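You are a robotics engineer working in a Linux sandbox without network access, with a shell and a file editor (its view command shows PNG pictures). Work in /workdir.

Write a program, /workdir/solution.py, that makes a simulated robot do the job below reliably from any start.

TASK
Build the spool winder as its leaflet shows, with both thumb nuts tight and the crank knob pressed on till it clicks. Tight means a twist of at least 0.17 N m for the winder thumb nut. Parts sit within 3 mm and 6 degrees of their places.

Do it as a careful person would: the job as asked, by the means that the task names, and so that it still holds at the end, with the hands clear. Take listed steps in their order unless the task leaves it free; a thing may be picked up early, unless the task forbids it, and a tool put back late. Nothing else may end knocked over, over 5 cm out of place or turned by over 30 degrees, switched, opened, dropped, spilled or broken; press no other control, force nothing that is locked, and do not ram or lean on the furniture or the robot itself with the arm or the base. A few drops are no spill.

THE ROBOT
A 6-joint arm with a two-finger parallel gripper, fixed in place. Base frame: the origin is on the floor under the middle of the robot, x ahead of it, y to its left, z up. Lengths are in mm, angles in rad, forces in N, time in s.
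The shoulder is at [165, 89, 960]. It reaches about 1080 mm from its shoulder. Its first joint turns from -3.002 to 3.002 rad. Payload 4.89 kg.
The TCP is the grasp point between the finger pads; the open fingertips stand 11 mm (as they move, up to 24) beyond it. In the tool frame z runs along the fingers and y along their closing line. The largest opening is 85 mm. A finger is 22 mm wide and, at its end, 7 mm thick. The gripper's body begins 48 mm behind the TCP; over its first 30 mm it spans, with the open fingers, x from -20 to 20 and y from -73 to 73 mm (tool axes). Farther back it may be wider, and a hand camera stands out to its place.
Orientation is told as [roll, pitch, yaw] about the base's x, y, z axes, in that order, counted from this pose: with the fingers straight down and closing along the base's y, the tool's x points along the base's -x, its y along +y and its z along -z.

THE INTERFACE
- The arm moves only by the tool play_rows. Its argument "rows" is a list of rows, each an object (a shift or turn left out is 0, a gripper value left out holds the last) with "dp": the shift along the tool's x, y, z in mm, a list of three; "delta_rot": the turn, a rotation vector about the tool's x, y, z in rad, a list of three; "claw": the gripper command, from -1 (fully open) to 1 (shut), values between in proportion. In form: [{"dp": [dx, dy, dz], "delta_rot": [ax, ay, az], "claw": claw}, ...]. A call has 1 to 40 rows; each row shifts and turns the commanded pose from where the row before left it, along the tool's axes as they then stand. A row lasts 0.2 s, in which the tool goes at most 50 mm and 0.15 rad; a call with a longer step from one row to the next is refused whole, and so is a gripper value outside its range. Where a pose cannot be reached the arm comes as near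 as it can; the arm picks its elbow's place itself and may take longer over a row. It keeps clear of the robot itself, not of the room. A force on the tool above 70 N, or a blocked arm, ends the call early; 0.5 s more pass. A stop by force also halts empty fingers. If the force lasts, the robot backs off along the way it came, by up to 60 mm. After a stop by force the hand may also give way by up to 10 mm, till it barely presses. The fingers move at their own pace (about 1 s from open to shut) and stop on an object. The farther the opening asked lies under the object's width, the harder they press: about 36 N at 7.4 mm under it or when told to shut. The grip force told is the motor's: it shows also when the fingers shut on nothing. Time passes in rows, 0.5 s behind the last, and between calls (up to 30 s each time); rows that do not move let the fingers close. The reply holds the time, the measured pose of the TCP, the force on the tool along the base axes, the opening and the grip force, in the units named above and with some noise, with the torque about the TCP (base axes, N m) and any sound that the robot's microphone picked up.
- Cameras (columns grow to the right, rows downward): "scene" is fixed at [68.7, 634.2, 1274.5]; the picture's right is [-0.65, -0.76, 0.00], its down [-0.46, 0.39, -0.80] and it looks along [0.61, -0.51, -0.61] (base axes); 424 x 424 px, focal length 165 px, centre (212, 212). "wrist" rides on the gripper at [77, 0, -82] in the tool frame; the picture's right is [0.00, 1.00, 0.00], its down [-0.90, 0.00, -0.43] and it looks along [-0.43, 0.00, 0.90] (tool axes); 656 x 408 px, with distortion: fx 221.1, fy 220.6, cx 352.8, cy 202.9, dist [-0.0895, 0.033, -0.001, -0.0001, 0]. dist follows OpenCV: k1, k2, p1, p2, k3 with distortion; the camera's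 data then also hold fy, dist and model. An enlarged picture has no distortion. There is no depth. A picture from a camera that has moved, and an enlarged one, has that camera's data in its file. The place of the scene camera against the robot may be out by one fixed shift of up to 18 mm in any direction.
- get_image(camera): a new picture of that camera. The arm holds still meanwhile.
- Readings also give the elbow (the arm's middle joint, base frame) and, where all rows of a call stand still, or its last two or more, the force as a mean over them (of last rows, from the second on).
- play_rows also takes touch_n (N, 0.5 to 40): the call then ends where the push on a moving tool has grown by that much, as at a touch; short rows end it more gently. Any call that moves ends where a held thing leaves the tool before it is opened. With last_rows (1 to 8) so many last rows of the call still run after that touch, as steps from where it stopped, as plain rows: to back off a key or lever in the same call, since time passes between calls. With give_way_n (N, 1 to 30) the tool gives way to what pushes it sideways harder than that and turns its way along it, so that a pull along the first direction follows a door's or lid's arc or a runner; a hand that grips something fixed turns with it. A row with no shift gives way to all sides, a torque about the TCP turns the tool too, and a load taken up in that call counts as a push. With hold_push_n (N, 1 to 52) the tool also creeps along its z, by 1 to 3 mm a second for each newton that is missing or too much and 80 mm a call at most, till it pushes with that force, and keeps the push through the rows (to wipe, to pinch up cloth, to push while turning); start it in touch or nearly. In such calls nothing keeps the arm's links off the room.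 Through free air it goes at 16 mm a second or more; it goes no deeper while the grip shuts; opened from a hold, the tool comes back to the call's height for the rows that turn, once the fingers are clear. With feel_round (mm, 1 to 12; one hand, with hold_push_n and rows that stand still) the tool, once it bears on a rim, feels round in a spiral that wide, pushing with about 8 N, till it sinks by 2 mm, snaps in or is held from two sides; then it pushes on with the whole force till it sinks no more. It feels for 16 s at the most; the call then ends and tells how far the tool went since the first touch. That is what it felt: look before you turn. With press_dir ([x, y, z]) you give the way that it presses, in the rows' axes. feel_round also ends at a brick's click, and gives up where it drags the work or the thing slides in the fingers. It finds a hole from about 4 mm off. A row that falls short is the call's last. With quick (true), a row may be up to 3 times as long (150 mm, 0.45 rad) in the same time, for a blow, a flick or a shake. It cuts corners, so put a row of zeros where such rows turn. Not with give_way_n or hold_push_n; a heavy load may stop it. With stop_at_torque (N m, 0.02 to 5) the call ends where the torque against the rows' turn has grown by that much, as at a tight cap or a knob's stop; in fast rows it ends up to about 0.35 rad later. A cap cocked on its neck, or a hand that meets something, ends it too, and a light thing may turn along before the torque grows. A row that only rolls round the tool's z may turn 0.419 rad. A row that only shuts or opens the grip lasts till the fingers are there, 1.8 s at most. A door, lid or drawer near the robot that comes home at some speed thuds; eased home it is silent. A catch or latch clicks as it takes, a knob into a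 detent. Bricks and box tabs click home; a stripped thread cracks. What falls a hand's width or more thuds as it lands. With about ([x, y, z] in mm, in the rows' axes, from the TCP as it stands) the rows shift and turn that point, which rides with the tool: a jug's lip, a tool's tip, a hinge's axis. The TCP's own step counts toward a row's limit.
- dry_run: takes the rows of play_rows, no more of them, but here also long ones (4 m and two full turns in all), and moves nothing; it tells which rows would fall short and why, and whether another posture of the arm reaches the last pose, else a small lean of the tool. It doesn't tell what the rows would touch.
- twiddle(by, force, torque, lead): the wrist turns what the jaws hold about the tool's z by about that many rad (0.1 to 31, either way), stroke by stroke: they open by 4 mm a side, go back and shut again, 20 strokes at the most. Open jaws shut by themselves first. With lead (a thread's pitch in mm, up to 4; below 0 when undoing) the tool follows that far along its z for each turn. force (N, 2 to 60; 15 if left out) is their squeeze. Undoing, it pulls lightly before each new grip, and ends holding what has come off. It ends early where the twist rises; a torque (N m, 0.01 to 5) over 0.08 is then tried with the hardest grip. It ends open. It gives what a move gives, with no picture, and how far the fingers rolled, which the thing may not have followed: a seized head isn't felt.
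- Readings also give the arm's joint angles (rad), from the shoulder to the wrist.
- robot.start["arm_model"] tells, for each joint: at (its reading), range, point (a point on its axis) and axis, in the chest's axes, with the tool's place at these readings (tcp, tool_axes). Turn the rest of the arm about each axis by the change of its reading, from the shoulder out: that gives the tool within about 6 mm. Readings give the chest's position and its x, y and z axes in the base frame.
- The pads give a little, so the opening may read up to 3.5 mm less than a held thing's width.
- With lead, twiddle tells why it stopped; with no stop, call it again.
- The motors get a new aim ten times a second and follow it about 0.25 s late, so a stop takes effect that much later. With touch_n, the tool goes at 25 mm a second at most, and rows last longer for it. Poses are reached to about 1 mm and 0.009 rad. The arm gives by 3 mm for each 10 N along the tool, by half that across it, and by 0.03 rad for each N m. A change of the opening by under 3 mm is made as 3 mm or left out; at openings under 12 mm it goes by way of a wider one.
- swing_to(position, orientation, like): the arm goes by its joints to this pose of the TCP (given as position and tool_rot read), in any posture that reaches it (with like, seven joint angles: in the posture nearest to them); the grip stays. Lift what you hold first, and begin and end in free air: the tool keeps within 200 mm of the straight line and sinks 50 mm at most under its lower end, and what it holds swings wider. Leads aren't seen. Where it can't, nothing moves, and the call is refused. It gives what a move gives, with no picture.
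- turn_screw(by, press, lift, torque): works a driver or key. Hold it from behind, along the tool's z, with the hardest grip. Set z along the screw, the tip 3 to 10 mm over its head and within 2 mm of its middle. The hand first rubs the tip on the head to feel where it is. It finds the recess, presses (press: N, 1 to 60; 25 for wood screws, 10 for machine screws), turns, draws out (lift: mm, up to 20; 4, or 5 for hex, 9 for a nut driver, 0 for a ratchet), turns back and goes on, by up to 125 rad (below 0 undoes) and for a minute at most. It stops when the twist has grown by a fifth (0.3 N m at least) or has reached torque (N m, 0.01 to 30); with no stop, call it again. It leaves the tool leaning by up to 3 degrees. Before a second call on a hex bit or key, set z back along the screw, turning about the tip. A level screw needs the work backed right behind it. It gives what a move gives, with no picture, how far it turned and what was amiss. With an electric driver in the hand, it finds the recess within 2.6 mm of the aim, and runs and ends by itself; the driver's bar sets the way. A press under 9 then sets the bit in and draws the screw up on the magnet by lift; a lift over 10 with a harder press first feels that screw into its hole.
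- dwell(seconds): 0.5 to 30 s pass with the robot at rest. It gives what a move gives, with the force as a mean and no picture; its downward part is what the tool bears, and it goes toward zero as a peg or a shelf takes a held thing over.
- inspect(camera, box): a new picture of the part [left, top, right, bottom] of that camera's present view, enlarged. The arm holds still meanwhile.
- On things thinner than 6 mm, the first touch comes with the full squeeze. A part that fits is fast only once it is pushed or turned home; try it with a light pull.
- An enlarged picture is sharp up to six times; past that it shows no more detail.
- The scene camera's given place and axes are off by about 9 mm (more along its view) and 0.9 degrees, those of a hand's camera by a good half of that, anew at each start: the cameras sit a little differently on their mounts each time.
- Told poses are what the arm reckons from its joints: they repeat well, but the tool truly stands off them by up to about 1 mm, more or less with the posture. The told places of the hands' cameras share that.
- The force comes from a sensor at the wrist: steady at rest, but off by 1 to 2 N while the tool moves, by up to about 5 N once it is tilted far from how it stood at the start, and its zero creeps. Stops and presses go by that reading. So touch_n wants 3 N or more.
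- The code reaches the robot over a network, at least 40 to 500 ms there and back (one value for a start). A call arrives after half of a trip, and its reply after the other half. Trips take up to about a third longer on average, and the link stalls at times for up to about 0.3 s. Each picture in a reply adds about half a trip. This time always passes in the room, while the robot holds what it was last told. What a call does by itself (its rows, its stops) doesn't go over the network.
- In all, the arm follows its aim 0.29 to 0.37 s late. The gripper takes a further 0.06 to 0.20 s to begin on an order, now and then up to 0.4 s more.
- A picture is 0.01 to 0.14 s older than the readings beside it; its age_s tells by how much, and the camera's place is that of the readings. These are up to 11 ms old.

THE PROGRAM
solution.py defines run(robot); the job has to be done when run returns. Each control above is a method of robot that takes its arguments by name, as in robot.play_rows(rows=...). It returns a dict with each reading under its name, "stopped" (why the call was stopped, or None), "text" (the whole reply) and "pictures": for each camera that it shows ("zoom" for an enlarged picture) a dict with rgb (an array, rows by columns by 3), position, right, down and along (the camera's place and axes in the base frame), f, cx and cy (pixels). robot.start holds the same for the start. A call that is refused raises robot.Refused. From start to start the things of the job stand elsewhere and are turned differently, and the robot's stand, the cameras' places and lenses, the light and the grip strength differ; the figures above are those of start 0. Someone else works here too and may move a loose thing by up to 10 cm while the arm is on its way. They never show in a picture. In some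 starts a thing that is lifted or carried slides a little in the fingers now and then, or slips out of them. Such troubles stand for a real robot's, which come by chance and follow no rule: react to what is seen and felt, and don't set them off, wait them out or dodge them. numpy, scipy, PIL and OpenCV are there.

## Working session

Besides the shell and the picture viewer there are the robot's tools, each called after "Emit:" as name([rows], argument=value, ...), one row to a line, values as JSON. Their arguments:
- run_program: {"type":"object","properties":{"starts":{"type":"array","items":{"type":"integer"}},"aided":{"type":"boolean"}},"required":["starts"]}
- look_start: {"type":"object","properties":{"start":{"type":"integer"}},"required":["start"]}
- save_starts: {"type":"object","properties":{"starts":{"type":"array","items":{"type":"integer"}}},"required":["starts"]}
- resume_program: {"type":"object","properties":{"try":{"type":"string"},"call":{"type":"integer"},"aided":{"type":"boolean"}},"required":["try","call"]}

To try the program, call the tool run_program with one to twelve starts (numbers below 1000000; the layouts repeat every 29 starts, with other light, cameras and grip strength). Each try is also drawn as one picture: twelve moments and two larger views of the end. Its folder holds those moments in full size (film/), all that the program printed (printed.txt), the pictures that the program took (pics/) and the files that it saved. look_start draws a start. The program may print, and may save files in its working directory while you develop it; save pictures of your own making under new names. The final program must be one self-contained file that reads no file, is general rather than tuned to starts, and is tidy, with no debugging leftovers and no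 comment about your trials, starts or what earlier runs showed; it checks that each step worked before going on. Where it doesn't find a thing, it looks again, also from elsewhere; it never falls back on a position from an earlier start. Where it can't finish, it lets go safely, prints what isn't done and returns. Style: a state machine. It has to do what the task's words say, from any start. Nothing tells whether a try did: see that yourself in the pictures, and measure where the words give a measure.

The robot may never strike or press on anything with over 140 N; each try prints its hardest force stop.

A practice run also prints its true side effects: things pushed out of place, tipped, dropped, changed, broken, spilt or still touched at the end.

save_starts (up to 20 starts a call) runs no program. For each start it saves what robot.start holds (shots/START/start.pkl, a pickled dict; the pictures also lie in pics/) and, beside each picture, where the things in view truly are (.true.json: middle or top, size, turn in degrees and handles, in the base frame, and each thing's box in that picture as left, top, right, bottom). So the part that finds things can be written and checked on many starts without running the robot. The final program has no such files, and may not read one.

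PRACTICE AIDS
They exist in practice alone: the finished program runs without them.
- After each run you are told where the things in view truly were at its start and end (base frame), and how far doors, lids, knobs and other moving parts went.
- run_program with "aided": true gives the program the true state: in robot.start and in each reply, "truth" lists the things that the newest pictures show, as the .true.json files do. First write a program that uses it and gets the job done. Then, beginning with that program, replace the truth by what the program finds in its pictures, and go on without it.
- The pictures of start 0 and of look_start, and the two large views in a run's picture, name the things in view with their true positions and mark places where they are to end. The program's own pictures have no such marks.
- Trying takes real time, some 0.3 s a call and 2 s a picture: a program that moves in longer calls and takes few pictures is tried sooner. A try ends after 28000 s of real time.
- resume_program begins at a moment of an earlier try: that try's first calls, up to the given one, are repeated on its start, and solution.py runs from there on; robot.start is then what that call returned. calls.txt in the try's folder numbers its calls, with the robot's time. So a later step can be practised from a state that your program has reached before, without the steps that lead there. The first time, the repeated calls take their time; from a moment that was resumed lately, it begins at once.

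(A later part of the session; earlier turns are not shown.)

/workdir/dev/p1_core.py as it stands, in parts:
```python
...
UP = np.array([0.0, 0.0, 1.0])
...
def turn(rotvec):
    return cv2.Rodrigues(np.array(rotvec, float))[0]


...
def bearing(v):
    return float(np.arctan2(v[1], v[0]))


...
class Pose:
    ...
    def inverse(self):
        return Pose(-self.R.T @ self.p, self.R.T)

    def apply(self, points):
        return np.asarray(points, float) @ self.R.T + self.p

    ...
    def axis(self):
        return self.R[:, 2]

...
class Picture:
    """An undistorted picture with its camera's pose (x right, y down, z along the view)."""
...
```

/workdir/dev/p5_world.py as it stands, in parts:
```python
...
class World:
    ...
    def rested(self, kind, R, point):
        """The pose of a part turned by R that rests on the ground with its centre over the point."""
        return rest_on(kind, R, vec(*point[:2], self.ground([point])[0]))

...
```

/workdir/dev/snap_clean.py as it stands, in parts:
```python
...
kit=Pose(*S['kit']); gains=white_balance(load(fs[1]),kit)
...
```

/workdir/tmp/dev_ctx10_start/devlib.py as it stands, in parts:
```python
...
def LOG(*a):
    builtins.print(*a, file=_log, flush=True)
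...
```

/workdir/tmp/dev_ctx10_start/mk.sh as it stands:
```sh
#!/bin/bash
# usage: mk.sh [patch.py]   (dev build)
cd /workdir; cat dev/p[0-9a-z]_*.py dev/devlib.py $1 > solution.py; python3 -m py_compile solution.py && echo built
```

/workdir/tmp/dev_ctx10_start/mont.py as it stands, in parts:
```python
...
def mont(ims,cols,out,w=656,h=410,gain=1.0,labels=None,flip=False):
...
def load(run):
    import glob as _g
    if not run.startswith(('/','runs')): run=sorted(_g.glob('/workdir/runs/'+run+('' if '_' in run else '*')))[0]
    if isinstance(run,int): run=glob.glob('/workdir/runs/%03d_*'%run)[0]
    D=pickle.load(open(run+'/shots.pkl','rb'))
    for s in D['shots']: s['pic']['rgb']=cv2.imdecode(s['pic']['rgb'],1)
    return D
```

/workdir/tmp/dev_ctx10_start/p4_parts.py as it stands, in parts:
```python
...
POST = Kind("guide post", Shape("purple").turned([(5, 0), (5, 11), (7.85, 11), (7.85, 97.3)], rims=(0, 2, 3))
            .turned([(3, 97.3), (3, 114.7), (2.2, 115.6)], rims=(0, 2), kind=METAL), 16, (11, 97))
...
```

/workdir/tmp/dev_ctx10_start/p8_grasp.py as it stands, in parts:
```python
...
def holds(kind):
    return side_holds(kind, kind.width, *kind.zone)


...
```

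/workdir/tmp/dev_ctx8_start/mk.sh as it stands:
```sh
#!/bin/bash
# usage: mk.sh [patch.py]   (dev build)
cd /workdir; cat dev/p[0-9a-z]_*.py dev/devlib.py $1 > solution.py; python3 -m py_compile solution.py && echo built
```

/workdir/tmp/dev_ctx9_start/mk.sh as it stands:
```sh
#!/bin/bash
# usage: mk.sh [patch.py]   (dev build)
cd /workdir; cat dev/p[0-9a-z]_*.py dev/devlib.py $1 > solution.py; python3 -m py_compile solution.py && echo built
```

View /workdir/tmp/m.png

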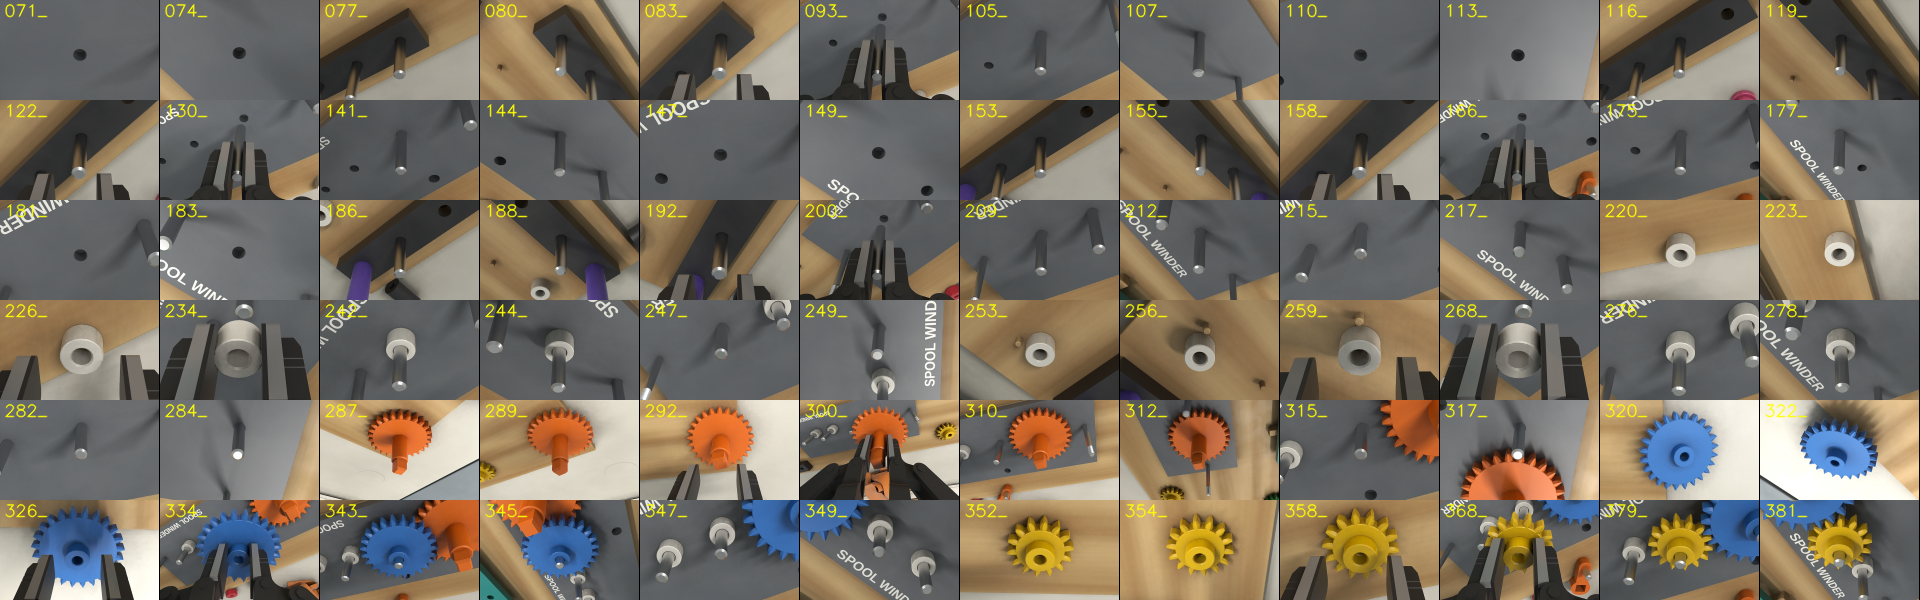

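View /workdir/tmp/m2.png

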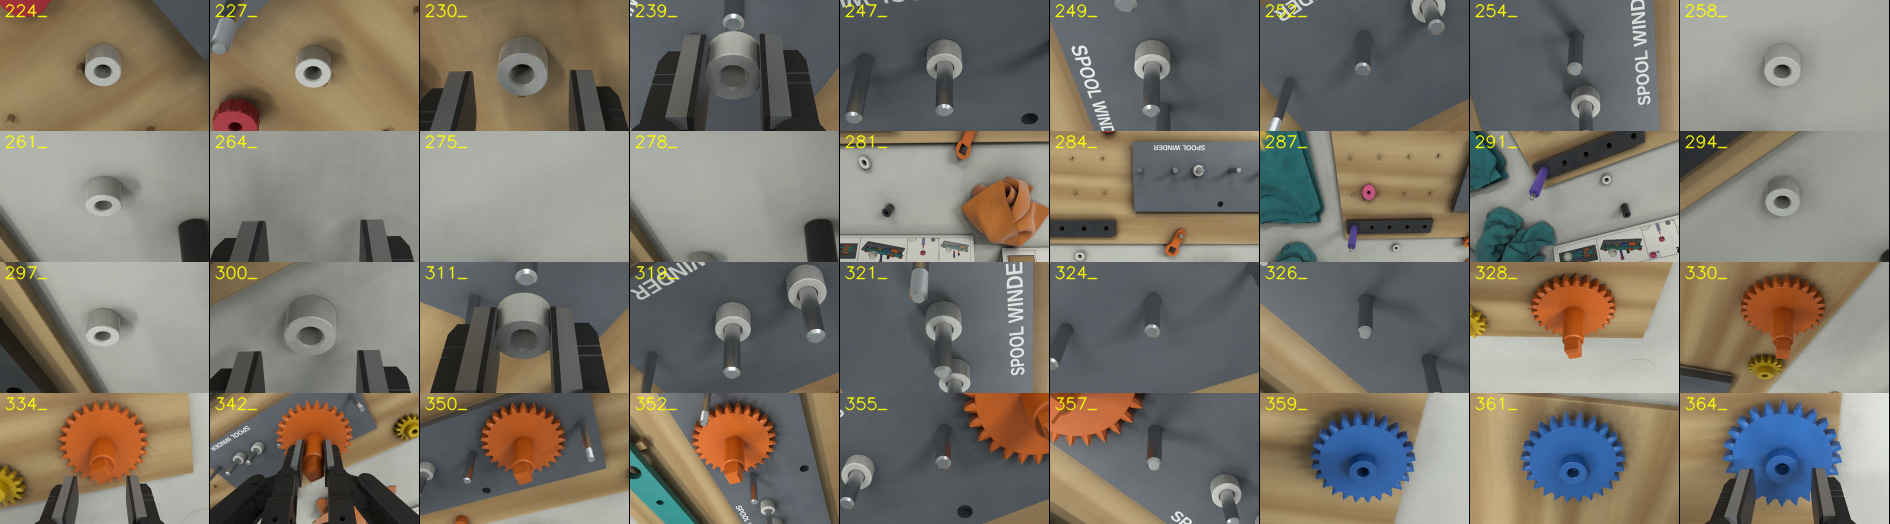

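```bash
cd /workdir && python3 - <<'EOF'
import sys,re; sys.path.insert(0,'dev')
from mont import *
from PIL import Image
def pics(k): return sorted(glob.glob('runs/053_start%d/pics/*zoom.png'%k),key=lambda f:int(re.findall(r'/(\d+)_',f)[-1]))
fs=pics(61)[21+80:21+80+27]
mont([np.array(Image.open(f).convert('RGB')) for f in fs],9,'tmp/m.png',w=210,h=131,labels=[f.split('/')[-1][:4] for f in fs])
EOF
cat dev/p8_grasp.py
```

```text
# ----------------------------------------------------------------------------- planning a grasp

SPINS = np.arange(24) * np.pi / 12
THIN = 10.0          # a lying part thinner than this is taken with the fingertips on the ground
PUSH_SLACK = 8.0     # how far the fingertips go before they meet a part that they push


@dataclass(eq=False)
class Hold:
    """A way for the pads to take a part: its pose and the grip's middle, in the tool frame."""
    cost: float
    held: Pose
    grip: np.ndarray
    width: float

    @property
    def attitude(self):
        return self.held.R.tobytes()

    @property
    def by_ends(self):
        return abs(self.held.axis[1]) > 0.5


@lru_cache(maxsize=None)
def side_holds(kind, width, low, high):
    """The holds that close across a cylinder of the part, the firmest and straightest first.

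    A long part that the camera would see end on cannot be measured well in the hand.
    """
    tip, line = fingertip(width), np.outer(np.linspace(low, high, 160), UP)
    found = []
    for slant in np.radians(span(150, 10)):
        R = turn([0.0, slant, 0.0]) @ TOOL_DOWN
        heights = np.arange(max(low - 3.0, high - 32.0), high + 3.0, 2.0 if slant else 1.0) + 0.7
        end_on = angle_between(R[:, 2], CAMERA_IN_TOOL.p - UP * tip) < 0.15
        asides = span(12, 2) if slant else span(4, 4)
        if width < THIN:
            corner = 11.0 * abs(np.cos(slant)) - width / 2 + vec(0.8, 1.3)
            asides = np.r_[asides, corner, -corner]
        for height, aside in grid(heights, asides):
            held = Pose(UP * tip - R @ vec(aside, 0.0, height), R)
            x, _, z = held.apply(line).T
            inside = np.minimum(11.0 - np.abs(x), np.minimum(tip - z, z - tip + 36.0))
            length = (inside > 1.0).mean() * (high - low)
            firm = length > min(4.5, 0.3 * width) and inside.max() > min(3.5, 0.22 * width)
            if firm and held.apply(kind.peg)[2] > -32.0:
                cost = (0.2 * abs(slant) + 3.0 / min(length, 20.0) + 3.0 / min(inside.max(), 9.0) + 0.002 * length
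                        + (0.15 if slant else 0.02 * abs(aside)) + end_on * (kind.height / 120.0) ** 2)
                found.append(Hold(cost, held, held.apply(line[inside > 1.0].mean(0)), width))
    return sorted(found, key=lambda hold: hold.cost)


def holds(kind):
    return side_holds(kind, kind.width, *kind.zone)


@lru_cache(maxsize=None)
def end_holds(kind):
    """The holds that take a lying part by its two ends."""
    tip, found = fingertip(kind.height), []
    for side, spin, depth, aside in grid((-1, 1), SPINS[:3] / 3, np.arange(-0.5, kind.width / 2 - 1.0), span(9, 3)):
        grip, R = vec(aside, 0.0, tip - depth), turn([side * np.pi / 2, 0.0, 0.0]) @ turn(UP * spin)
        found.append(Hold(6.0 / (depth + 4.0) + 0.04 * abs(aside), Pose(grip - R @ kind.centre, R), grip, kind.height))
    return sorted(found, key=lambda hold: hold.cost)


@dataclass
class Stance:
    """Where the tool stands, how wide its fingers open there, and how far short of the seat it lets go."""
    cost: float
    tool: Pose
    opening: float
    drop: float


@dataclass
class Plan:
    cost: float
    pick: Stance
    place: Stance
    held: Pose
    hold: Hold

    @property
    def goal(self):
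        return self.place.tool @ self.held


class Planner:
    """Finds a hold with which the hand has room both to take a part and to put it in its place."""

    ROOM = ((0.0, 12.0, 4), (0.15, 9.0, 2), (0.45, 6.0, 1), (0.9, 4.0, 0))    # cost, spare opening, margin

    def __init__(self, world, part, *without):
        self.world, self.kin, self.part, self.kind = world, world.kin, part, part.kind
        self.terrain = world.terrain(part, *without)
        self.ends = [part.pose]
        if self.kind.reversible and part.pose.tilt > 1.0:
            self.ends.append(flipped(self.kind, part.pose))
        self.known_picks, self.at_pick = {}, {}

    def posture_cost(self, tool):
        """The cost of the arm's posture, or None where the pose is too flat or far out of reach."""
        lean, sideways = np.pi - tool.tilt, abs(tool.R[2, 1])
        if lean > 1.15 or sideways > 0.5:
            return None
        spare, roll, _ = self.kin.solve(tool)
        if spare < -25.0 or abs(roll) > self.kin.roll_limit:
            return None
        return 0.02 * roll ** 2 + 0.5 * lean ** 2 + 2.0 * sideways ** 2 + 0.3 * ramp(spare, 30.0, 0.0)

    def clears_part(self, tool, held, width):
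        """Whether the fingers pass the part itself when they come straight down to this hold."""
        points = held.inverse().apply(np.vstack(hand_points(round(width + 3))))
        points = points[np.linalg.norm(points - self.kind.centre, axis=1) < self.kind.radius + 25.0]
        up = (tool @ held).R[2]
        return not any(self.kind.bulk.reaches(points + rise * up, 1.2) for rise in (0.0, 8.0, 20.0))

    def stance(self, tool, width, cost, drops):
        least = 0.4 if width < THIN else 1.5
        for drop in drops:
            raised = tool.shifted(UP * drop)

            def fits(spare, margin):
                return all(self.terrain.hand_gap(raised, width + extra, margin) > least for extra in (0.0, spare))

            if (fits(*self.ROOM[-1][1:]) and self.kin.allows(raised) and self.kin.allows(tool.shifted(UP * 70.0))
                    and (arm_gap := self.terrain.arm_gap(raised)) > 5.0):
                room, spare = next((room, spare) for room, spare, margin in self.ROOM if fits(spare, margin))
                return Stance(cost + room + 0.06 * drop + ramp(arm_gap, 40.0, 0.0), tool, width + spare, drop)
        return None

    def stances(self, poses, hold, postures, drops=(0.0,)):
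        """The stances with room for this hold at each spin of the poses, the best first."""
        back = hold.held.inverse()
        if hold.attitude not in postures:
            spun = [(k, pose.spun(spin)) for pose in poses for k, spin in enumerate(SPINS)]
            postures[hold.attitude] = [(k, pose, self.posture_cost(pose @ back)) for k, pose in spun]
        found = [(k, self.stance(pose @ back, hold.width, cost, drops))
                 for k, pose, cost in postures[hold.attitude] if cost is not None]
        return sorted((item for item in found if item[1]), key=lambda item: item[1].cost)

    def picks(self, hold):
        """The stances from which the part can be taken with this hold, each with its spin's number."""
        if hold not in self.known_picks:
            self.known_picks[hold] = [(k, pick) for k, pick in self.stances(self.ends, hold, self.at_pick)
                                      if self.clears_part(pick.tool, hold.held.spun(-SPINS[k]), hold.width)]
        return self.known_picks[hold]

    def plan(self, choice, seat, period=0.0, drops=(0.0,)):
        """The best plan, with a hold of this choice, to the seat or to one spun by a multiple of period."""
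        stride, best, at_place = max(1, round(period / SPINS[1])), None, {}
        for hold in choice:
            if best and hold.cost >= best.cost:
                break
            if hold.attitude in at_place and all(cost is None for _, _, cost in at_place[hold.attitude]):
                continue
            picks = self.picks(hold)
            if not picks or best and hold.cost + picks[0][1].cost >= best.cost:
                continue
            for j, place in self.stances([seat], hold, at_place, drops):
                for k, pick in picks:
                    cost = hold.cost + pick.cost + place.cost
                    if (j - k) % stride == 0 and (best is None or cost < best.cost):
                        best = Plan(cost, pick, place, hold.held.spun(-SPINS[k]), hold)
        return best

    def ways_to_park(self):
        """The choices of holds that can take the part, each with the tilt at which to set it down."""
        kind = self.kind
        ways = [(holds(kind), tilt) for tilt, rests in ((0.0, kind.stands), (np.pi / 2, kind.lies)) if rests]
        if kind.lies and kind.height < 60.0 and self.part.pose.tilt > 1.0:
            ways.append((end_holds(kind), np.pi / 2))
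        return [(choice, tilt) for choice, tilt in ways if any(map(self.picks, choice))]

    def parkings(self, avoid=()):
        """Plans that stand the part up on a free place of the board or, failing that, lay it down there."""
        away = bearing(self.world.kit.R[:, 1])
        for choice, tilt in self.ways_to_park():
            for way in (0.0, 0.8, -0.8, 1.57, -1.57) if tilt else (0.0,):
                R = turn(UP * (away + way)) @ turn([0.0, -tilt, 0.0]) if tilt else self.world.kit.R
                for place in self.world.free_places(self.part, R, avoid):
                    if plan := self.plan(choice, place, self.kind.spin if self.kind is BRIDGE else 0.0):
                        yield plan

    def turn_over(self):
        """A plan that lets an overturned part go as nearly upright as the wrist allows, to tip onto its foot."""
        kind, plans = self.kind, []
        rims = [side_holds(kind, 2 * radius - 1.0, low, high) for radius, low, high in kind.teeth if radius < 30.0]
        for place in self.world.free_places(self.part, self.world.kit.R, ())[:2]:
            for hold, lean in product(chain(holds(kind), *rims), (-0.75, -0.55, 1.15)):
                for k, pick in self.picks(hold)[:1]:
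                    held = hold.held.spun(-SPINS[k])
                    goal = self.world.rested(kind, tool_rotation(self.kin.azimuth(place.p), lean) @ held.R, place.p)
                    stance = goal.tilt < 1.3 and self.stance(goal @ held.inverse(), hold.width, 0.0, (0.0, 10.0, 20.0))
                    if stance:
                        cost = hold.cost + pick.cost + stance.cost + 5.0 * goal.tilt ** 2
                        plans.append(Plan(cost, pick, stance, held, hold))
        return min(plans, key=lambda plan: plan.cost, default=None)

    def supposing(self, pose):
        """The planner for the part once it has been moved to this pose."""
        return Planner(self.world, Part(self.kind, pose), self.part)

    def pushes(self):
        """Ways for the shut fingertips to slide the part to where it can be taken: the first pose and the shift."""
        pose, centre, terrain = self.part.pose, self.part.centre, self.terrain
        points = pose.apply(self.kind.points)
        sunk = min(terrain.gaps(points, 0).min(), 0.0) - 1.5
        settled = turn(swing_between(pose.axis, UP)) @ pose.R if pose.tilt < 0.6 else pose.R
        for length, angle in grid((40.0, 100.0, 210.0, 290.0), SPINS[::2] + bearing(self.world.kit.R[:, 0])):
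            way = heading(angle)
            path = np.outer(np.linspace(0.0, length, int(length / 5)), way)
            if terrain.gaps((points + path[:, None]).reshape(-1, 3), 0).min() < sunk:
                continue
            tip = centre + way * (((points - centre) @ way).min() - 11.0 - PUSH_SLACK)
            turns = [tool_rotation(angle + spin) for spin in SPINS[::6]] + [tool_rotation(self.kin.azimuth(tip), 0.7)]
            for aside, R in product((0.0, 5.0, -5.0), turns):
                tool = Pose(tip + aside * np.cross(UP, way) - R[:, 2] * fingertip(0.0), R)
                rise = 2.5 - min(terrain.hand_gap(tool.shifted(step), 0.0, 2) for step in path[::2])
                ends = [tool.shifted(step + UP * rise) for step in path[[0, -1]]]
                if rise < 2.0 and all(self.kin.allows(end) and terrain.arm_gap(end) > 5.0 for end in ends):
                    pushed = self.world.rested(self.kind, settled, centre + way * (length - PUSH_SLACK))
                    if self.supposing(pushed).ways_to_park():
                        yield ends[0], path[-1]
                    break

    def drags(self):
        """Ways for the shut fingertips, set on top of a lying part, to roll it from an edge or to tip it
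        onto its foot: the tool pose for the first touch and the shift.
        """
        kind, pose, terrain = self.kind, self.part.pose, self.terrain
        if abs(pose.axis[2]) > 0.3:
            return

        def room(way):
            points = pose.apply(kind.points)
            return sum(terrain.gaps(points + length * way, 0).min() > -2.5 for length in range(4, 64, 4))

        def clear(tool):
            return terrain.hand_gap(tool, 0.0, 1) > 1.5 and self.kin.allows(tool) and terrain.arm_gap(tool) > 5.0

        along = unit(pose.axis * vec(1, 1, 0))
        way = max((np.cross(along, UP), np.cross(UP, along)), key=room) if kind.lies else -along
        top = pose.apply(UP * np.mean(kind.zone)) + UP * (kind.width / 2 + fingertip(0.0))
        for roll, spin in grid(np.arange(15.0, 2.0, -1.0), SPINS):
            ahead = 11.0 * abs(np.cos(spin)) + 7.0 * abs(np.sin(spin)) - 1.0 - roll
            first, shift = Pose(top + way * ahead, tool_rotation(bearing(way) + spin)), way * 2.0 * roll
            if ahead > -5.5 and clear(first) and clear(first.shifted(shift)):
                yield first, shift
```

View /workdir/tmp/m.png

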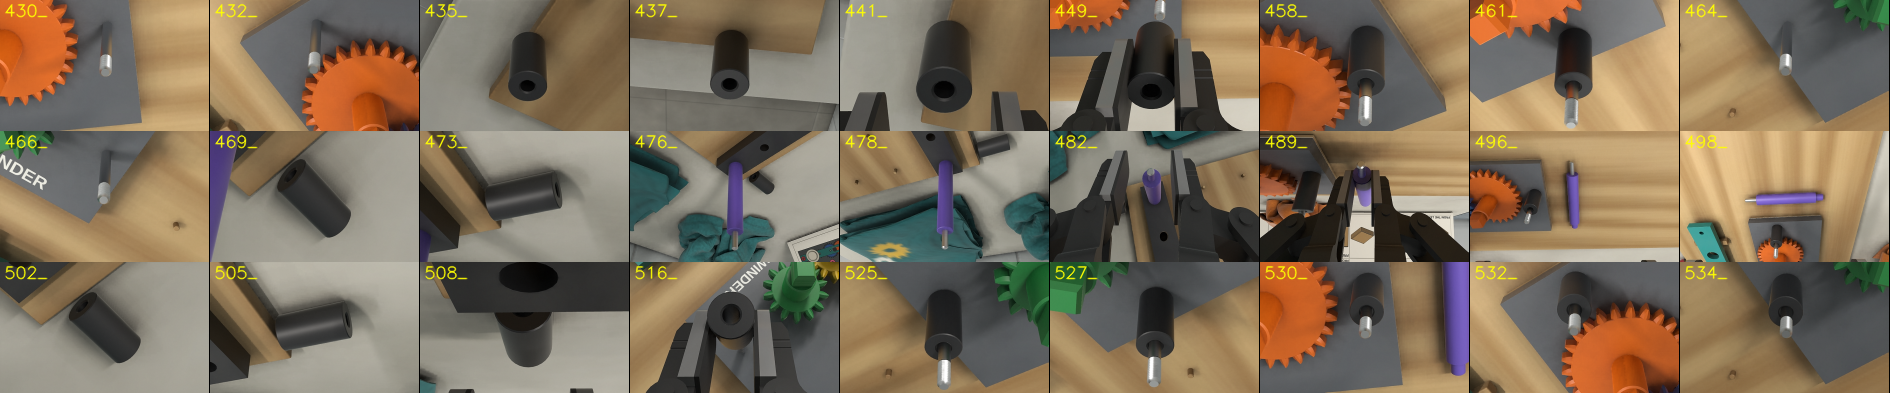

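```bash
cd /workdir && ls -d runs/*_start3 runs/*_start32 runs/*_start61 2>/dev/null | while read r; do echo $r $(ls $r | tr '\n' ' '); done; python3 - <<'EOF'
import sys,re; sys.path.insert(0,'dev')
from mont import *
from PIL import Image
fs=['runs/053_start61/pics/%d_zoom.png'%k for k in (865,873,921,928)]
mont([np.array(Image.open(f).convert('RGB')) for f in fs],2,'tmp/m.png',w=656,h=410,labels=[f.split('/')[-1][:4] for f in fs])
EOF
grep -n inspect runs/053_start61/calls.txt | tail -40 | awk '{printf "%s ",$1}'; cat dev/resume2.py | cut -c1-250
```

```text
runs/009_start3 calls.txt film film.png pics printed.txt shots.pkl solution.py
runs/013_start3 calls.txt film film.png pics printed.txt shots.pkl solution.py
runs/021_start3 calls.txt film film.png log.txt pics printed.txt shots.pkl solution.py
runs/022_start3 calls.txt film film.png log.txt pics printed.txt shots.pkl solution.py
runs/025_start3 calls.txt film film.png log.txt pics printed.txt shots.pkl solution.py
runs/026_start3 calls.txt film film.png log.txt pics printed.txt shots.pkl solution.py
runs/028_start3 calls.txt film film.png log.txt pics printed.txt shots.pkl solution.py
runs/028_start32 calls.txt film film.png log.txt pics printed.txt shots.pkl solution.py
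runs/042_start61 calls.txt film film.png pics printed.txt solution.py
runs/043_start61 calls.txt film film.png pics printed.txt solution.py
runs/044_start61 calls.txt film film.png pics printed.txt solution.py
runs/053_start61 calls.txt film film.png pics printed.txt solution.py
797:797 800:800 802:802 805:805 813:813 828:828 830:830 832:832 835:835 837:837 840:840 842:842 845:845 848:848 850:850 852:852 855:855 857:857 860:860 867:867 882:882 885:885 888:888 890:890 893:893 895:895 898:898 908:908 917:917 919:919 929:929 931:931 934:934 936:936 939:939 941:941 944:944 952:952 961:961 963:963 # usage: resume2.py RUN STEP CALL STOP_AT [EXTRA]  -> solution.py that resumes at CALL with the step's part where it was last located
import sys,pickle,base64,os
D=pickle.load(open('/workdir/runs/%s/shots.pkl'%sys.argv[1],'rb')); k,call=int(sys.argv[2]),int(sys.argv[3])
S=[s for s in D['snaps'] if s['step']==k][0]
st=[s for s in D['states'] if s[1]<=call and s[0].endswith('SHIFT')][-1]
placed=[(n,q,pl,me) for n,q,pl,me in S['parts'] if pl]; old=[p for p in S['parts']]
S['steps']=[None if i is None else [id(p) for p in old if p[2]].index(id(old[i])) for i in S['steps']]
S['parts']=placed+[(n,(p,R),False,False) for n,p,R,pl in st[2] if not pl]; S['call']=call
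open('/tmp/snap.py','w').write('\nSNAP=%r\nSTOP_AT=%s\n%s\n'%(base64.b64encode(pickle.dumps(S)),sys.argv[4],sys.argv[5] if len(sys.argv)>5 else ''))
os.system('/workdir/dev/mk.sh /tmp/snap.py')
```

View /workdir/tmp/m.png

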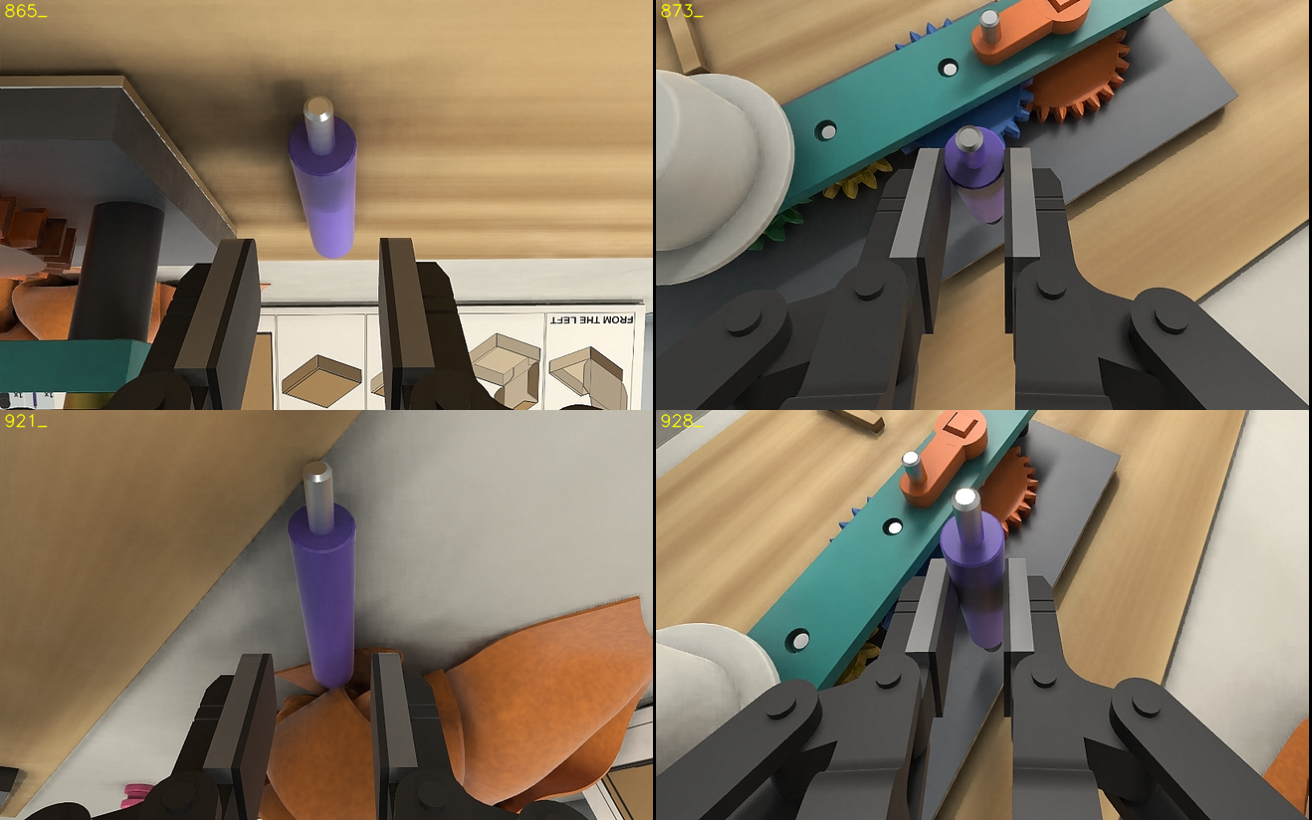

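```bash
cd /workdir && for r in 025_start3 026_start3 028_start3 028_start32; do echo "-- $r"; awk '/== 17:SIGHT/,/== 18:SIGHT/' runs/$r/log.txt | grep -E "plan|in hand|lower|Setback|on seat" | cut -c1-150 | head -14; done; sed -n '785,800p' runs/053_start61/calls.txt | awk '{printf "%s:%s ",$1,$4}'; ls shots | tr '\n' ' '
```

```text
-- 025_start3
plan guide post cost 2.56 slant 120 lean 45 30  open 28.0 22.0 drop 0.0 park
in hand q 0.63 share 0.84 [0.26 0.75 0.55] [ 0.7 -0.2 -0. ]
   lower gap -0.3 F [-0.3  0.2  0.3] T [-0.08, -0.04, 0.06] op 15.5 t 1991.4 stopped in row 6: the force on the tool changed by as much as was asked; 
plan guide post cost 2.21 slant 40 lean 50 40  open 25.0 28.0 drop 0.0 
in hand q 0.43 share 0.92 [0.91 0.66 1.91] [0.  4.5 0. ]
   lower gap 11.9 F [0.3 1.1 0.7] T [-0.11, 0.02, 0.09] op 15.5 t 2027.6 stopped in row 5: the force on the tool changed by as much as was asked; the 
   lower gap 11.9 F [0.  0.6 0.3] T [-0.11, 0.02, 0.08] op 15.5 t 2029.6 stopped in row 7: the force on the tool changed by as much as was asked; the 
Setback in FIT: the guide post does not find its way in
   lower gap -1.7 F [-0.2 -0.6  1.4] T [0.17, -0.2, 0.02] op 15.5 t 2079.2 
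plan guide post cost 2.22 slant 40 lean 50 40  open 28.0 28.0 drop 0.0 
in hand q 0.65 share 0.91 [-0.    0.49  0.84] [-0.8 -0.   0. ]
   lower gap 11.2 F [-1.6 -0.9  0.6] T [0.09, -0.18, 0.05] op 15.5 t 2123.6 stopped in row 6: the force on the tool changed by as much as was asked; t
   lower gap 11.1 F [-1.2 -1.2  0.5] T [0.12, -0.3, 0.09] op 15.5 t 2125.8 stopped in row 8: the force on the tool changed by as much as was asked; th
Setback in FIT: the guide post does not find its way in
-- 026_start3
plan guide post cost 1.78 slant 60 lean 23 60  open 28.0 28.0 drop 0.0 
in hand q 0.45 share 0.92 [-0.54 -0.17  3.15] [ 0.5 -0.5 -0. ]
   lower gap -0.1 F [0.4 2.8 3.5] T [-0.08, 0.25, 0.32] op 16.1 t 2347.7 
   lower gap -0.2 F [-0.4  2.2  0. ] T [-0.03, 0.23, 0.22] op 16.1 t 2350.3 stopped in row 9: the force on the tool changed by as much as was asked; t
on seat q 0.66 [0.15 0.4  0.  ] tilt 0.2
-- 028_start3
plan guide post cost 1.90 slant 40 lean 50 40  open 28.0 28.0 drop 0.0 
in hand q 0.50 share 0.98 [-0.49  0.4   5.1 ] [ 0.3  1.7 -0. ]
   lower gap 8.8 F [ 0.5  1.  -0.8] T [-0.14, 0.13, 0.1] op 15.5 t 1528.0 stopped in row 8: the force on the tool changed by as much as was asked; the
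   lower gap 8.8 F [0.3 1.  0. ] T [-0.11, 0.13, 0.08] op 15.5 t 1530.0 stopped in row 7: the force on the tool changed by as much as was asked; the c
   lower gap 8.8 F [ 0.3  1.2 -0.5] T [-0.18, 0.09, 0.13] op 15.5 t 1533.9 stopped in row 6: the force on the tool changed by as much as was asked; th
   lower gap 8.9 F [ 0.5  1.2 -0.7] T [-0.16, 0.13, 0.12] op 15.5 t 1538.0 stopped in row 6: the force on the tool changed by as much as was asked; th
   lower gap 8.8 F [ 0.8  1.6 -0.3] T [-0.2, 0.1, 0.15] op 15.5 t 1544.1 stopped in row 6: the force on the tool changed by as much as was asked; the 
   lower gap 8.9 F [ 0.3  1.1 -0.4] T [-0.16, 0.1, 0.11] op 15.5 t 1550.1 stopped in row 6: the force on the tool changed by as much as was asked; the
   lower gap 9.1 F [ 0.5  1.2 -0.9] T [-0.18, 0.14, 0.12] op 15.5 t 1554.0 stopped in row 7: the force on the tool changed by as much as was asked; th
   lower gap 8.9 F [ 0.5  1.1 -1. ] T [-0.15, 0.11, 0.11] op 15.5 t 1557.9 stopped in row 6: the force on the tool changed by as much as was asked; th
   lower gap 8.9 F [ 0.1  1.1 -1. ] T [-0.18, 0.11, 0.11] op 15.5 t 1562.8 stopped in row 6: the force on the tool changed by as much as was asked; th
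   lower gap 9.0 F [ 0.7  0.8 -0.5] T [-0.13, 0.12, 0.07] op 15.5 t 1566.7 stopped in row 6: the force on the tool changed by as much as was asked; th
   lower gap 9.0 F [ 0.4  1.  -0.8] T [-0.12, 0.08, 0.1] op 15.5 t 1570.6 stopped in row 6: the force on the tool changed by as much as was asked; the
   lower gap 9.0 F [ 0.4  1.1 -0.2] T [-0.15, 0.12, 0.11] op 15.5 t 1574.5 stopped in row 7: the force on the tool changed by as much as was asked; th
-- 028_start32
plan guide post cost 2.21 slant 50 lean 40 50  open 28.0 28.0 drop 0.0 
in hand q 0.37 share 0.87 [ 0.34 -0.43  0.41] [ 0.  -0.1 -0. ]
   lower gap 0.9 F [-3.1  0.5  3.7] T [-0.08, -0.14, 0.14] op 15.5 t 1838.0 
   lower gap 0.7 F [-2.7  0.7 -0.4] T [-0.06, -0.25, 0.15] op 15.5 t 1841.0 stopped in row 10: the force on the tool changed by as much as was asked; 
on seat q 0.62 [ 0.63  0.61 -0.05] tilt 0.1
785:play_rows 786:play_rows 787:play_rows 788:play_rows 789:play_rows 790:inspect 791:play_rows 792:inspect 793:play_rows 794:play_rows 795:inspect 796:play_rows 797:inspect 798:play_rows 799:play_rows 800:inspect 0 1 10 11 12 13 14 15 16 17 18 19 2 25 28 3 4 5 6 61 65 7 8 9 
```

```bash
cd /workdir && python3 dev/snap_clean.py 053_start61 61 028_start3 17 790 && cat >> /tmp/snap.py <<'EOF'
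STOP_AT = 17
def TR(b, names):
    r = b.robot.r.get_image(camera='wrist'); r2 = b.robot.r.get_image(camera='scene')
    return next((t for t in r['truth'] + r2['truth'] if t['name'] in names), None)
def PATCH(b):
    w = b.world; post = next(p for p in w.parts if p.kind is POST)
    R = turn(UP * bearing(w.kit.R[:, 1])) @ turn([0.0, -np.pi / 2, 0.0])
    LOG('post was', w.kit.inverse().apply(post.centre))
    post.pose = w.rested(POST, R, w.kit.apply([-200.0, 10.0, 0.0])); post.fallen = True
    lower = b.hand.lower
    def low(*a, **k):
        lower(*a, **k); t = TR(b, ('guide post',)); LOG('   true', t and (t['centre'], t['tilt'], t['foot_top_z']), 'est', (b.arm.pose @ b.hand.held).apply(POST.centre).round(1))
    b.hand.lower = low
PATIENCE = 8
EOF
dev/mk.sh /tmp/snap.py; grep -n "free_places" -A22 dev/p5_world.py | head -40
```

```text
7 [ 7.00932845 -5.74247151  8.1215851 ] [ 1.35202836 -1.43678486  0.        ] 0.11167355990470917
built
120:    def free_places(self, part, R, avoid):
121-        """Poses on the board where the part, turned by R, can rest with room round it, the handiest first."""
122-        terrain, rest = self.terrain(part), rest_on(part.kind, R, np.zeros(3))
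123-        spots = self.kit.apply(grid(np.arange(-370, 380, 10), np.arange(-175, 120, 10), [BOARD]))
124-        outline = cv2.convexHull(rest.apply(part.kind.points)[:, :2].astype(np.float32))[:, 0]
125-        outline = np.column_stack([outline, np.zeros(len(outline))])[::len(outline) // 24 + 1]
126-        rim = outline / np.linalg.norm(outline, axis=1, keepdims=True)
127-        points = spots[:, None] + np.vstack([outline + 18.0 * rim, outline * 0.7, outline * 0.3])
128-        flat = terrain.gaps(points.reshape(-1, 3), terrain.WIDE).reshape(len(spots), -1).min(1) > -1.0
129-        under = (spots[:, None] + outline + 15.0 * rim).reshape(-1, 3)
130-        inside = self.ground(under).reshape(len(spots), -1).min(1) > spots[:, 2] - 1.0
131-        chosen = []
132-        for spot in sorted(spots[flat & inside], key=lambda at: norm(at - self.kit.p) + 0.5 * norm(at - part.centre)):
133-            if (len(chosen) < 3 and all(norm(spot - other) > 60.0 for other in chosen)
134-                    and all(norm(spot - other) > 100.0 + part.kind.radius for other in avoid)
135-                    and self.kin.solve(Pose(spot + UP * 40.0, tool_rotation(self.kin.azimuth(spot))))[0] > 40.0):
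136-                chosen.append(spot)
137-        return [rest.shifted(spot) for spot in chosen]
138-
139-    def blockers(self, point, without=None):
140-        """The shapes near this point that can hide something."""
141-        return [(FIXTURES, self.kit)] + [(part.kind.bulk, part.pose) for part in self.parts if part is not without
142-                                         and norm(part.centre - point) < part.kind.radius + 110.0]
```

Emit:
resume_program(try="053_start61", call=790, aided=true)

```text
start 61: the program ran to its end; ended at 2037 s after 178 calls; force stops 0; side effects: none; picture: runs/054_start61/film.png
truly, at the start (base frame, mm): gear spacer middle [640.0, 371.0, 755.0], turned -108.0 degrees; bridge pillar middle [699.0, -151.0, 766.0], turned -129.0 degrees; crank gear middle [380.0, 566.0, 779.0], turned 53.0 degrees; double gear middle [256.0, 498.0, 761.0], turned 110.0 degrees; idler gear middle [494.0, 459.0, 759.0], turned 0.0 degrees; spindle gear middle [308.0, 359.0, 773.0], turned 36.0 degrees; gear bridge middle [497.0, 155.0, 764.0], turned -45.0 degrees; winder crank middle [702.0, 317.0, 763.0], turned -168.0 degrees; spool hub middle [706.0, -46.0, 780.0], turned 32.0 degrees; guide post middle [925.0, 52.0, 810.0], turned -45.0 degrees; guide roller middle [909.0, 218.0, 748.0], turned -15.0 degrees; winder thumb nut middle [762.0, 277.0, 749.0], turned 131.0 degrees; winder thumb nut middle [420.0, 115.0, 751.0], turned -152.0 degrees; crank knob middle [652.0, -97.0, 759.0], turned 21.0 degrees; winder base middle [595.0, 252.0, 786.0], turned -45.0 degrees; winder kit board middle [566.0, 221.0, 751.0], turned -45.0 degrees
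truly, at the end (base frame, mm): steel axle middle [572.0, 256.0, 780.0], turned -32.0 degrees; crank gear middle [532.0, 297.0, 795.0], turned 47.0 degrees; double gear middle [573.0, 256.0, 781.0], turned -7.0 degrees; idler gear middle [613.0, 215.0, 787.0], turned -11.0 degrees; gear bridge middle [586.0, 242.0, 804.0], turned -45.0 degrees; winder crank middle [544.0, 285.0, 824.0], turned -43.0 degrees; spool hub middle [643.0, 185.0, 841.0], turned 89.0 degrees; guide post middle [623.0, 288.0, 812.0], turned 26.0 degrees; guide roller middle [909.0, 218.0, 748.0], turned -15.0 degrees; winder thumb nut middle [682.0, 146.0, 816.0], turned 55.0 degrees; winder thumb nut middle [490.0, 339.0, 816.0], turned 174.0 degrees; winder base middle [596.0, 251.0, 786.0], turned -45.0 degrees; winder kit board middle [566.0, 220.0, 751.0], turned -45.0 degrees; towel middle [753.0, 430.0, 767.0], its own corners [[711.0, 388.0, 741.0], [804.0, 382.0, 759.0], [724.0, 370.0, 790.0], [671.0, 522.0, 741.0]], 22% lying open
Setback in FIT: the guide post does not find its way in
Not done: crank knob, guide roller
calls 922 pics 14 clock 2037.1 real 201
```

```bash
cd /workdir && cut -c1-130 runs/054_start61/log.txt | sed 's/stopped in row.*//' | head -70
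```

```text
post was [-189.59736524   12.72572033   -7.8471313 ]
== 17:SIGHT guide post call 790 clock 1761.3 real 0
sight q 0.55 [ 1.66 -2.17 -0.22] spin -0
locate guide post 2 True q 0.70 lead 0.16 tilt 90
plan guide post cost 2.06 slant 40 lean 50 40  open 28.0 28.0 drop 0.0 
last look q 0.51 share 0.92 [0.34 0.52 0.02]
   grip F [ 0.3 -0.7 -0.2] T [0.06, 0.02, 0.13] op 15.6 t 1804.4 
in hand q 0.34 share 0.87 [ 0.96 -1.25  0.14] [0.4 3.3 0. ]
aim [-0.22  0.54 14.08]
   lower gap 10.7 F [ 0.  -0.6  0.7] T [0.06, -0.11, 0.09] op 15.6 t 1820.0 
   true ([625.0, 289.0, 823.0], 4, [765.0, 881.0]) est [623.1 286.8 822.6]
   lower gap 10.6 F [ 1.  -1.2  0.8] T [0.17, -0.07, 0.19] op 15.6 t 1822.9 
   true ([624.0, 289.0, 823.0], 3, [764.0, 881.0]) est [622.6 286.7 822.5]
   lower gap 10.9 F [ 0.5 -0.4  0.9] T [0.03, 0.0, 0.08] op 15.6 t 1830.3 
   true ([627.0, 289.0, 823.0], 3, [765.0, 882.0]) est [625.6 287.1 822.7]
   lower gap 10.9 F [-0.2 -0.9  0.3] T [0.1, -0.17, 0.1] op 15.6 t 1835.1 
   true ([625.0, 290.0, 823.0], 3, [765.0, 881.0]) est [623.7 288.  822.7]
   lower gap 10.8 F [ 1.2 -0.4  0.2] T [0.09, -0.02, 0.09] op 15.6 t 1840.1 
   true ([624.0, 290.0, 823.0], 3, [765.0, 881.0]) est [623.  288.3 822.7]
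   lower gap 10.4 F [ 0.2 -0.5  1. ] T [0.06, -0.09, 0.09] op 15.6 t 1846.1 
   true ([623.0, 289.0, 823.0], 2, [765.0, 881.0]) est [621.1 287.5 822.2]
   lower gap 10.9 F [ 0.8 -1.2  0.4] T [0.13, -0.04, 0.17] op 15.6 t 1851.0 
   true ([624.0, 287.0, 823.0], 1, [765.0, 881.0]) est [622.5 285.7 822.7]
   lower gap 10.8 F [ 0.3 -0.4  0.2] T [0.06, -0.16, 0.09] op 15.6 t 1856.0 
   true ([625.0, 288.0, 823.0], 1, [765.0, 881.0]) est [624.  286.1 822.7]
   lower gap 10.8 F [ 0.7 -0.3 -1. ] T [0.07, -0.14, 0.09] op 15.6 t 1860.9 
   true ([627.0, 289.0, 823.0], 1, [765.0, 881.0]) est [626.4 287.5 822.6]
   lower gap 10.7 F [ 0.7 -0.6  0.7] T [0.09, -0.1, 0.11] op 15.6 t 1865.7 
   true ([626.0, 290.0, 823.0], 0, [765.0, 881.0]) est [625.2 288.5 822.6]
   lower gap 10.6 F [ 0.5 -1.1  0.1] T [0.12, -0.08, 0.14] op 15.6 t 1870.6 
   true ([625.0, 291.0, 823.0], 1, [765.0, 881.0]) est [624.6 288.9 822.5]
   lower gap 10.6 F [ 1.3 -0.8  0.3] T [0.12, -0.07, 0.12] op 15.6 t 1876.6 
   true ([623.0, 292.0, 823.0], 0, [765.0, 881.0]) est [622.8 290.3 822.5]
   lower gap 10.7 F [ 0.9 -1.3 -0.7] T [0.18, -0.1, 0.17] op 15.6 t 1881.6 
   true ([622.0, 291.0, 823.0], 1, [765.0, 881.0]) est [621.6 289.4 822.6]
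   lower gap 10.4 F [ 0.6 -1.1  0.2] T [0.17, -0.14, 0.16] op 15.6 t 1886.5 
   true ([620.0, 290.0, 823.0], 1, [765.0, 881.0]) est [620.4 288.5 822.3]
   lower gap 10.4 F [ 0.6 -1.2  0.6] T [0.15, -0.06, 0.15] op 15.6 t 1893.8 
   true ([620.0, 288.0, 823.0], 1, [765.0, 881.0]) est [620.  287.2 822.2]
   lower gap 10.7 F [ 0.4 -1.3  0.3] T [0.14, -0.07, 0.16] op 15.6 t 1899.9 
   true ([620.0, 288.0, 823.0], 2, [765.0, 881.0]) est [620.7 286.2 822.5]
   lower gap 10.7 F [ 0.5 -0.6  0.7] T [0.07, -0.05, 0.09] op 15.6 t 1906.0 
   true ([621.0, 286.0, 823.0], 2, [765.0, 881.0]) est [622.  284.1 822.5]
   lower gap 10.5 F [0.7 0.1 0.6] T [0.01, -0.06, 0.03] op 15.6 t 1910.8 
   true ([623.0, 286.0, 823.0], 2, [765.0, 881.0]) est [623.6 284.9 822.4]
   lower gap 10.6 F [ 0.6 -0.9 -0.3] T [0.13, -0.16, 0.13] op 15.6 t 1915.8 
   true ([624.0, 286.0, 823.0], 2, [765.0, 881.0]) est [624.8 284.8 822.4]
   lower gap 10.4 F [ 1.  -1.  -0.4] T [0.14, -0.18, 0.14] op 15.6 t 1922.1 
   true ([624.0, 287.0, 823.0], 3, [764.0, 881.0]) est [625.1 286.  822.3]
   bear gap 7.7 F [ 0.6 -0.4  6.5] T [0.19, -0.25, 0.06] op 15.9 t 1941.5 the tool went since the first touch: [-1.0, -5.6, -2.6]
Setback in FIT: the guide post does not find its way in
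== 17:RECOVER guide post call 881 clock 1941.5 real 152
   lower gap -0.3 F [ 0.5 -1.2 -0.4] T [0.13, 0.0, 0.16] op 15.9 t 1957.3 
   true ([460.0, 381.0, 757.0], 90, [747.0, 767.0]) est [460.7 384.9 757.6]
== 17:SIGHT guide post call 887 clock 1960.6 real 160
sight q 0.61 [ 0.32  0.04 -0.05] spin -0
locate guide post 2 True q 0.71 lead 0.16 tilt 90
plan guide post cost 2.06 slant 40 lean 50 40  open 28.0 28.0 drop 0.0 
last look q 0.56 share 0.92 [0.44 0.8  0.04]
   grip F [-0.2 -1.2  0.1] T [0.14, -0.06, 0.16] op 15.6 t 2005.3 
in hand q 0.59 share 0.78 [ 0.37 -0.99 -0.36] [-0.3 -0.2 -0. ]
aim [-0.07 -0.02 14.88]
   lower gap 0.1 F [ 0.3 -0.8  2.9] T [0.09, 0.02, 0.09] op 15.6 t 2020.0 
   true ([623.0, 288.0, 812.0], 0, [754.0, 870.0]) est [622.6 286.9 812. ]
   lower gap -0.1 F [ 0.3 -0.8 14.9] T [0.15, -0.13, 0.1] op 15.6 t 2023.2 
   true ([623.0, 288.0, 812.0], 0, [754.0, 870.0]) est [623.  286.9 811.8]
on seat q 0.69 [-0.51 -0.64 -0.17] tilt 0.0
== 17:LEAVE guide post call 921 clock 2035.2 real 201
Not done: crank knob, guide roller
calls 922 pics 14 clock 2037.1 real 201
```

```bash
cd /workdir && cat dev/ov.py | head -20 | cut -c1-200; python3 - <<'EOF'
exec(open('/workdir/dev/ov.py').read())
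best={}
for h in holds(POST):
    s=round(np.degrees(np.arctan2(-h.held.axis[0],-h.held.axis[2])))
    best.setdefault(s,h)
for s in sorted(best): print(s, round(best[s].cost,2), best[s].held.inverse().apply(best[s].grip).round(0), end=' | ')
EOF
```

```text
import sys; sys.path.insert(0,'/workdir/dev')
from mont import *
import time,glob
for _f in sorted(glob.glob('/workdir/dev/p[0-9a-z]_*.py')): exec(compile(open(_f).read(),_f,'exec'))
def pics_of(D,tag=None):
    m=Pose(*D['m'])
    return [Picture(s['pic'],m,D['gains'],s['op']) for s in D['shots'] if tag is None or s['tag']==tag]
def overlay(shape,pose,pic,k=2,blockers=(),crop=True,gain=1.2):
    im=cv2.resize((pic.rgb*gain).clip(0,255).astype(np.uint8),None,fx=k,fy=k,interpolation=cv2.INTER_CUBIC)
    if pose is not None:
      e=Edges(shape,pose,pic,blockers)
      for q,kind in zip(e.pixels,e.kinds):
        cv2.circle(im,tuple(int(v) for v in np.rint(((q+0.5)*k-0.5)*8)),12,[(0,255,0),(0,255,255),(255,255,0)][int(kind)],-1,cv2.LINE_AA,3)
    return sq(im) if crop else im
def ortho(pics,kit,z,x=(-520,520),y=(-260,320),k=1.6):
    xs=np.arange(x[0],x[1],1/k); ys=np.arange(y[1],y[0],-1/k)
    P=kit.apply(np.stack([*np.meshgrid(xs,ys),np.full((len(ys),len(xs)),z)],-1))
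    out=np.zeros(P.shape,np.float32); best=np.full(P.shape[:2],-1e9)
    for p in pics:
        q=p.project(P); w=np.minimum(q,p.size-q).min(-1)/p.size[1]; m=(w>best)&(w>0)
-150 1.21 [ 0.  0. 85.] | -140 1.16 [-0.  0. 87.] | -130 1.13 [ 0.  0. 87.] | -120 1.09 [ 0.  0. 87.] | -110 1.06 [-0.  0. 87.] | -100 1.02 [ 0.  0. 63.] | -90 0.99 [ 0.  0. 66.] | -80 0.95 [ 0.  0. 68.] | -70 0.92 [-0.  0. 87.] | -60 0.88 [ 0.  0. 87.] | -50 0.85 [ 0.  0. 87.] | -40 1.74 [ 0.  0. 87.] | -30 1.71 [ 0.  0. 87.] | -20 0.74 [-0.  0. 87.] | -10 0.71 [ 0.  0. 87.] | 0 0.52 [ 0.  0. 87.] | 10 0.71 [ 0.  0. 87.] | 20 0.74 [ 0.  0. 87.] | 30 0.78 [ 0.  0. 87.] | 40 0.81 [-0.  0. 87.] | 50 0.85 [ 0.  0. 87.] | 60 0.88 [ 0.  0. 87.] | 70 0.92 [ 0.  0. 87.] | 80 0.95 [ 0.  0. 68.] | 90 0.99 [ 0.  0. 66.] | 100 1.02 [-0.  0. 64.] | 110 1.06 [ 0.  0. 87.] | 120 1.09 [-0.  0. 87.] | 130 1.13 [-0.  0. 87.] | 140 1.16 [ 0.  0. 87.] | 150 1.21 [-0.  0. 85.] | 
```

```bash
cd /workdir && python3 - <<'EOF'
exec(open('/workdir/dev/ov.py').read())
D=load('054_start61')
print([(s['tag'],s['call']) for s in D['shots']])
sh=[s for s in D['shots'] if s['tag'] in('17:PICK','17:FIT')]
mont([s['pic']['rgb'] for s in sh],2,'tmp/m.png',labels=[s['tag'] for s in sh])
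for s in sh:
    p=Picture(s['pic'],Pose(*D['m']),D['gains'],s['op']); print(s['tag'],np.degrees(np.pi-p.tool.tilt).round(),p.tool.R[:,0].round(2),p.tool.R[:,2].round(2))
EOF
```

```text
[('17:SIGHT', 793), ('17:SIGHT', 795), ('17:LOCATE', 798), ('17:LOCATE', 800), ('17:PICK', 803), ('17:FIT', 812), ('17:SIGHT', 891), ('17:SIGHT', 893), ('17:LOCATE', 896), ('17:LOCATE', 898), ('17:PICK', 901), ('17:FIT', 910), ('17:CHECK', 918), ('17:CHECK', 921)]
17:PICK 50.0 [0.45 0.45 0.77] [ 0.54  0.54 -0.64]
17:FIT 40.0 [-0.74 -0.2  -0.64] [ 0.62  0.17 -0.76]
17:PICK 50.0 [0.46 0.45 0.77] [ 0.55  0.53 -0.64]
17:FIT 40.0 [-0.74 -0.2  -0.64] [ 0.62  0.17 -0.77]
```

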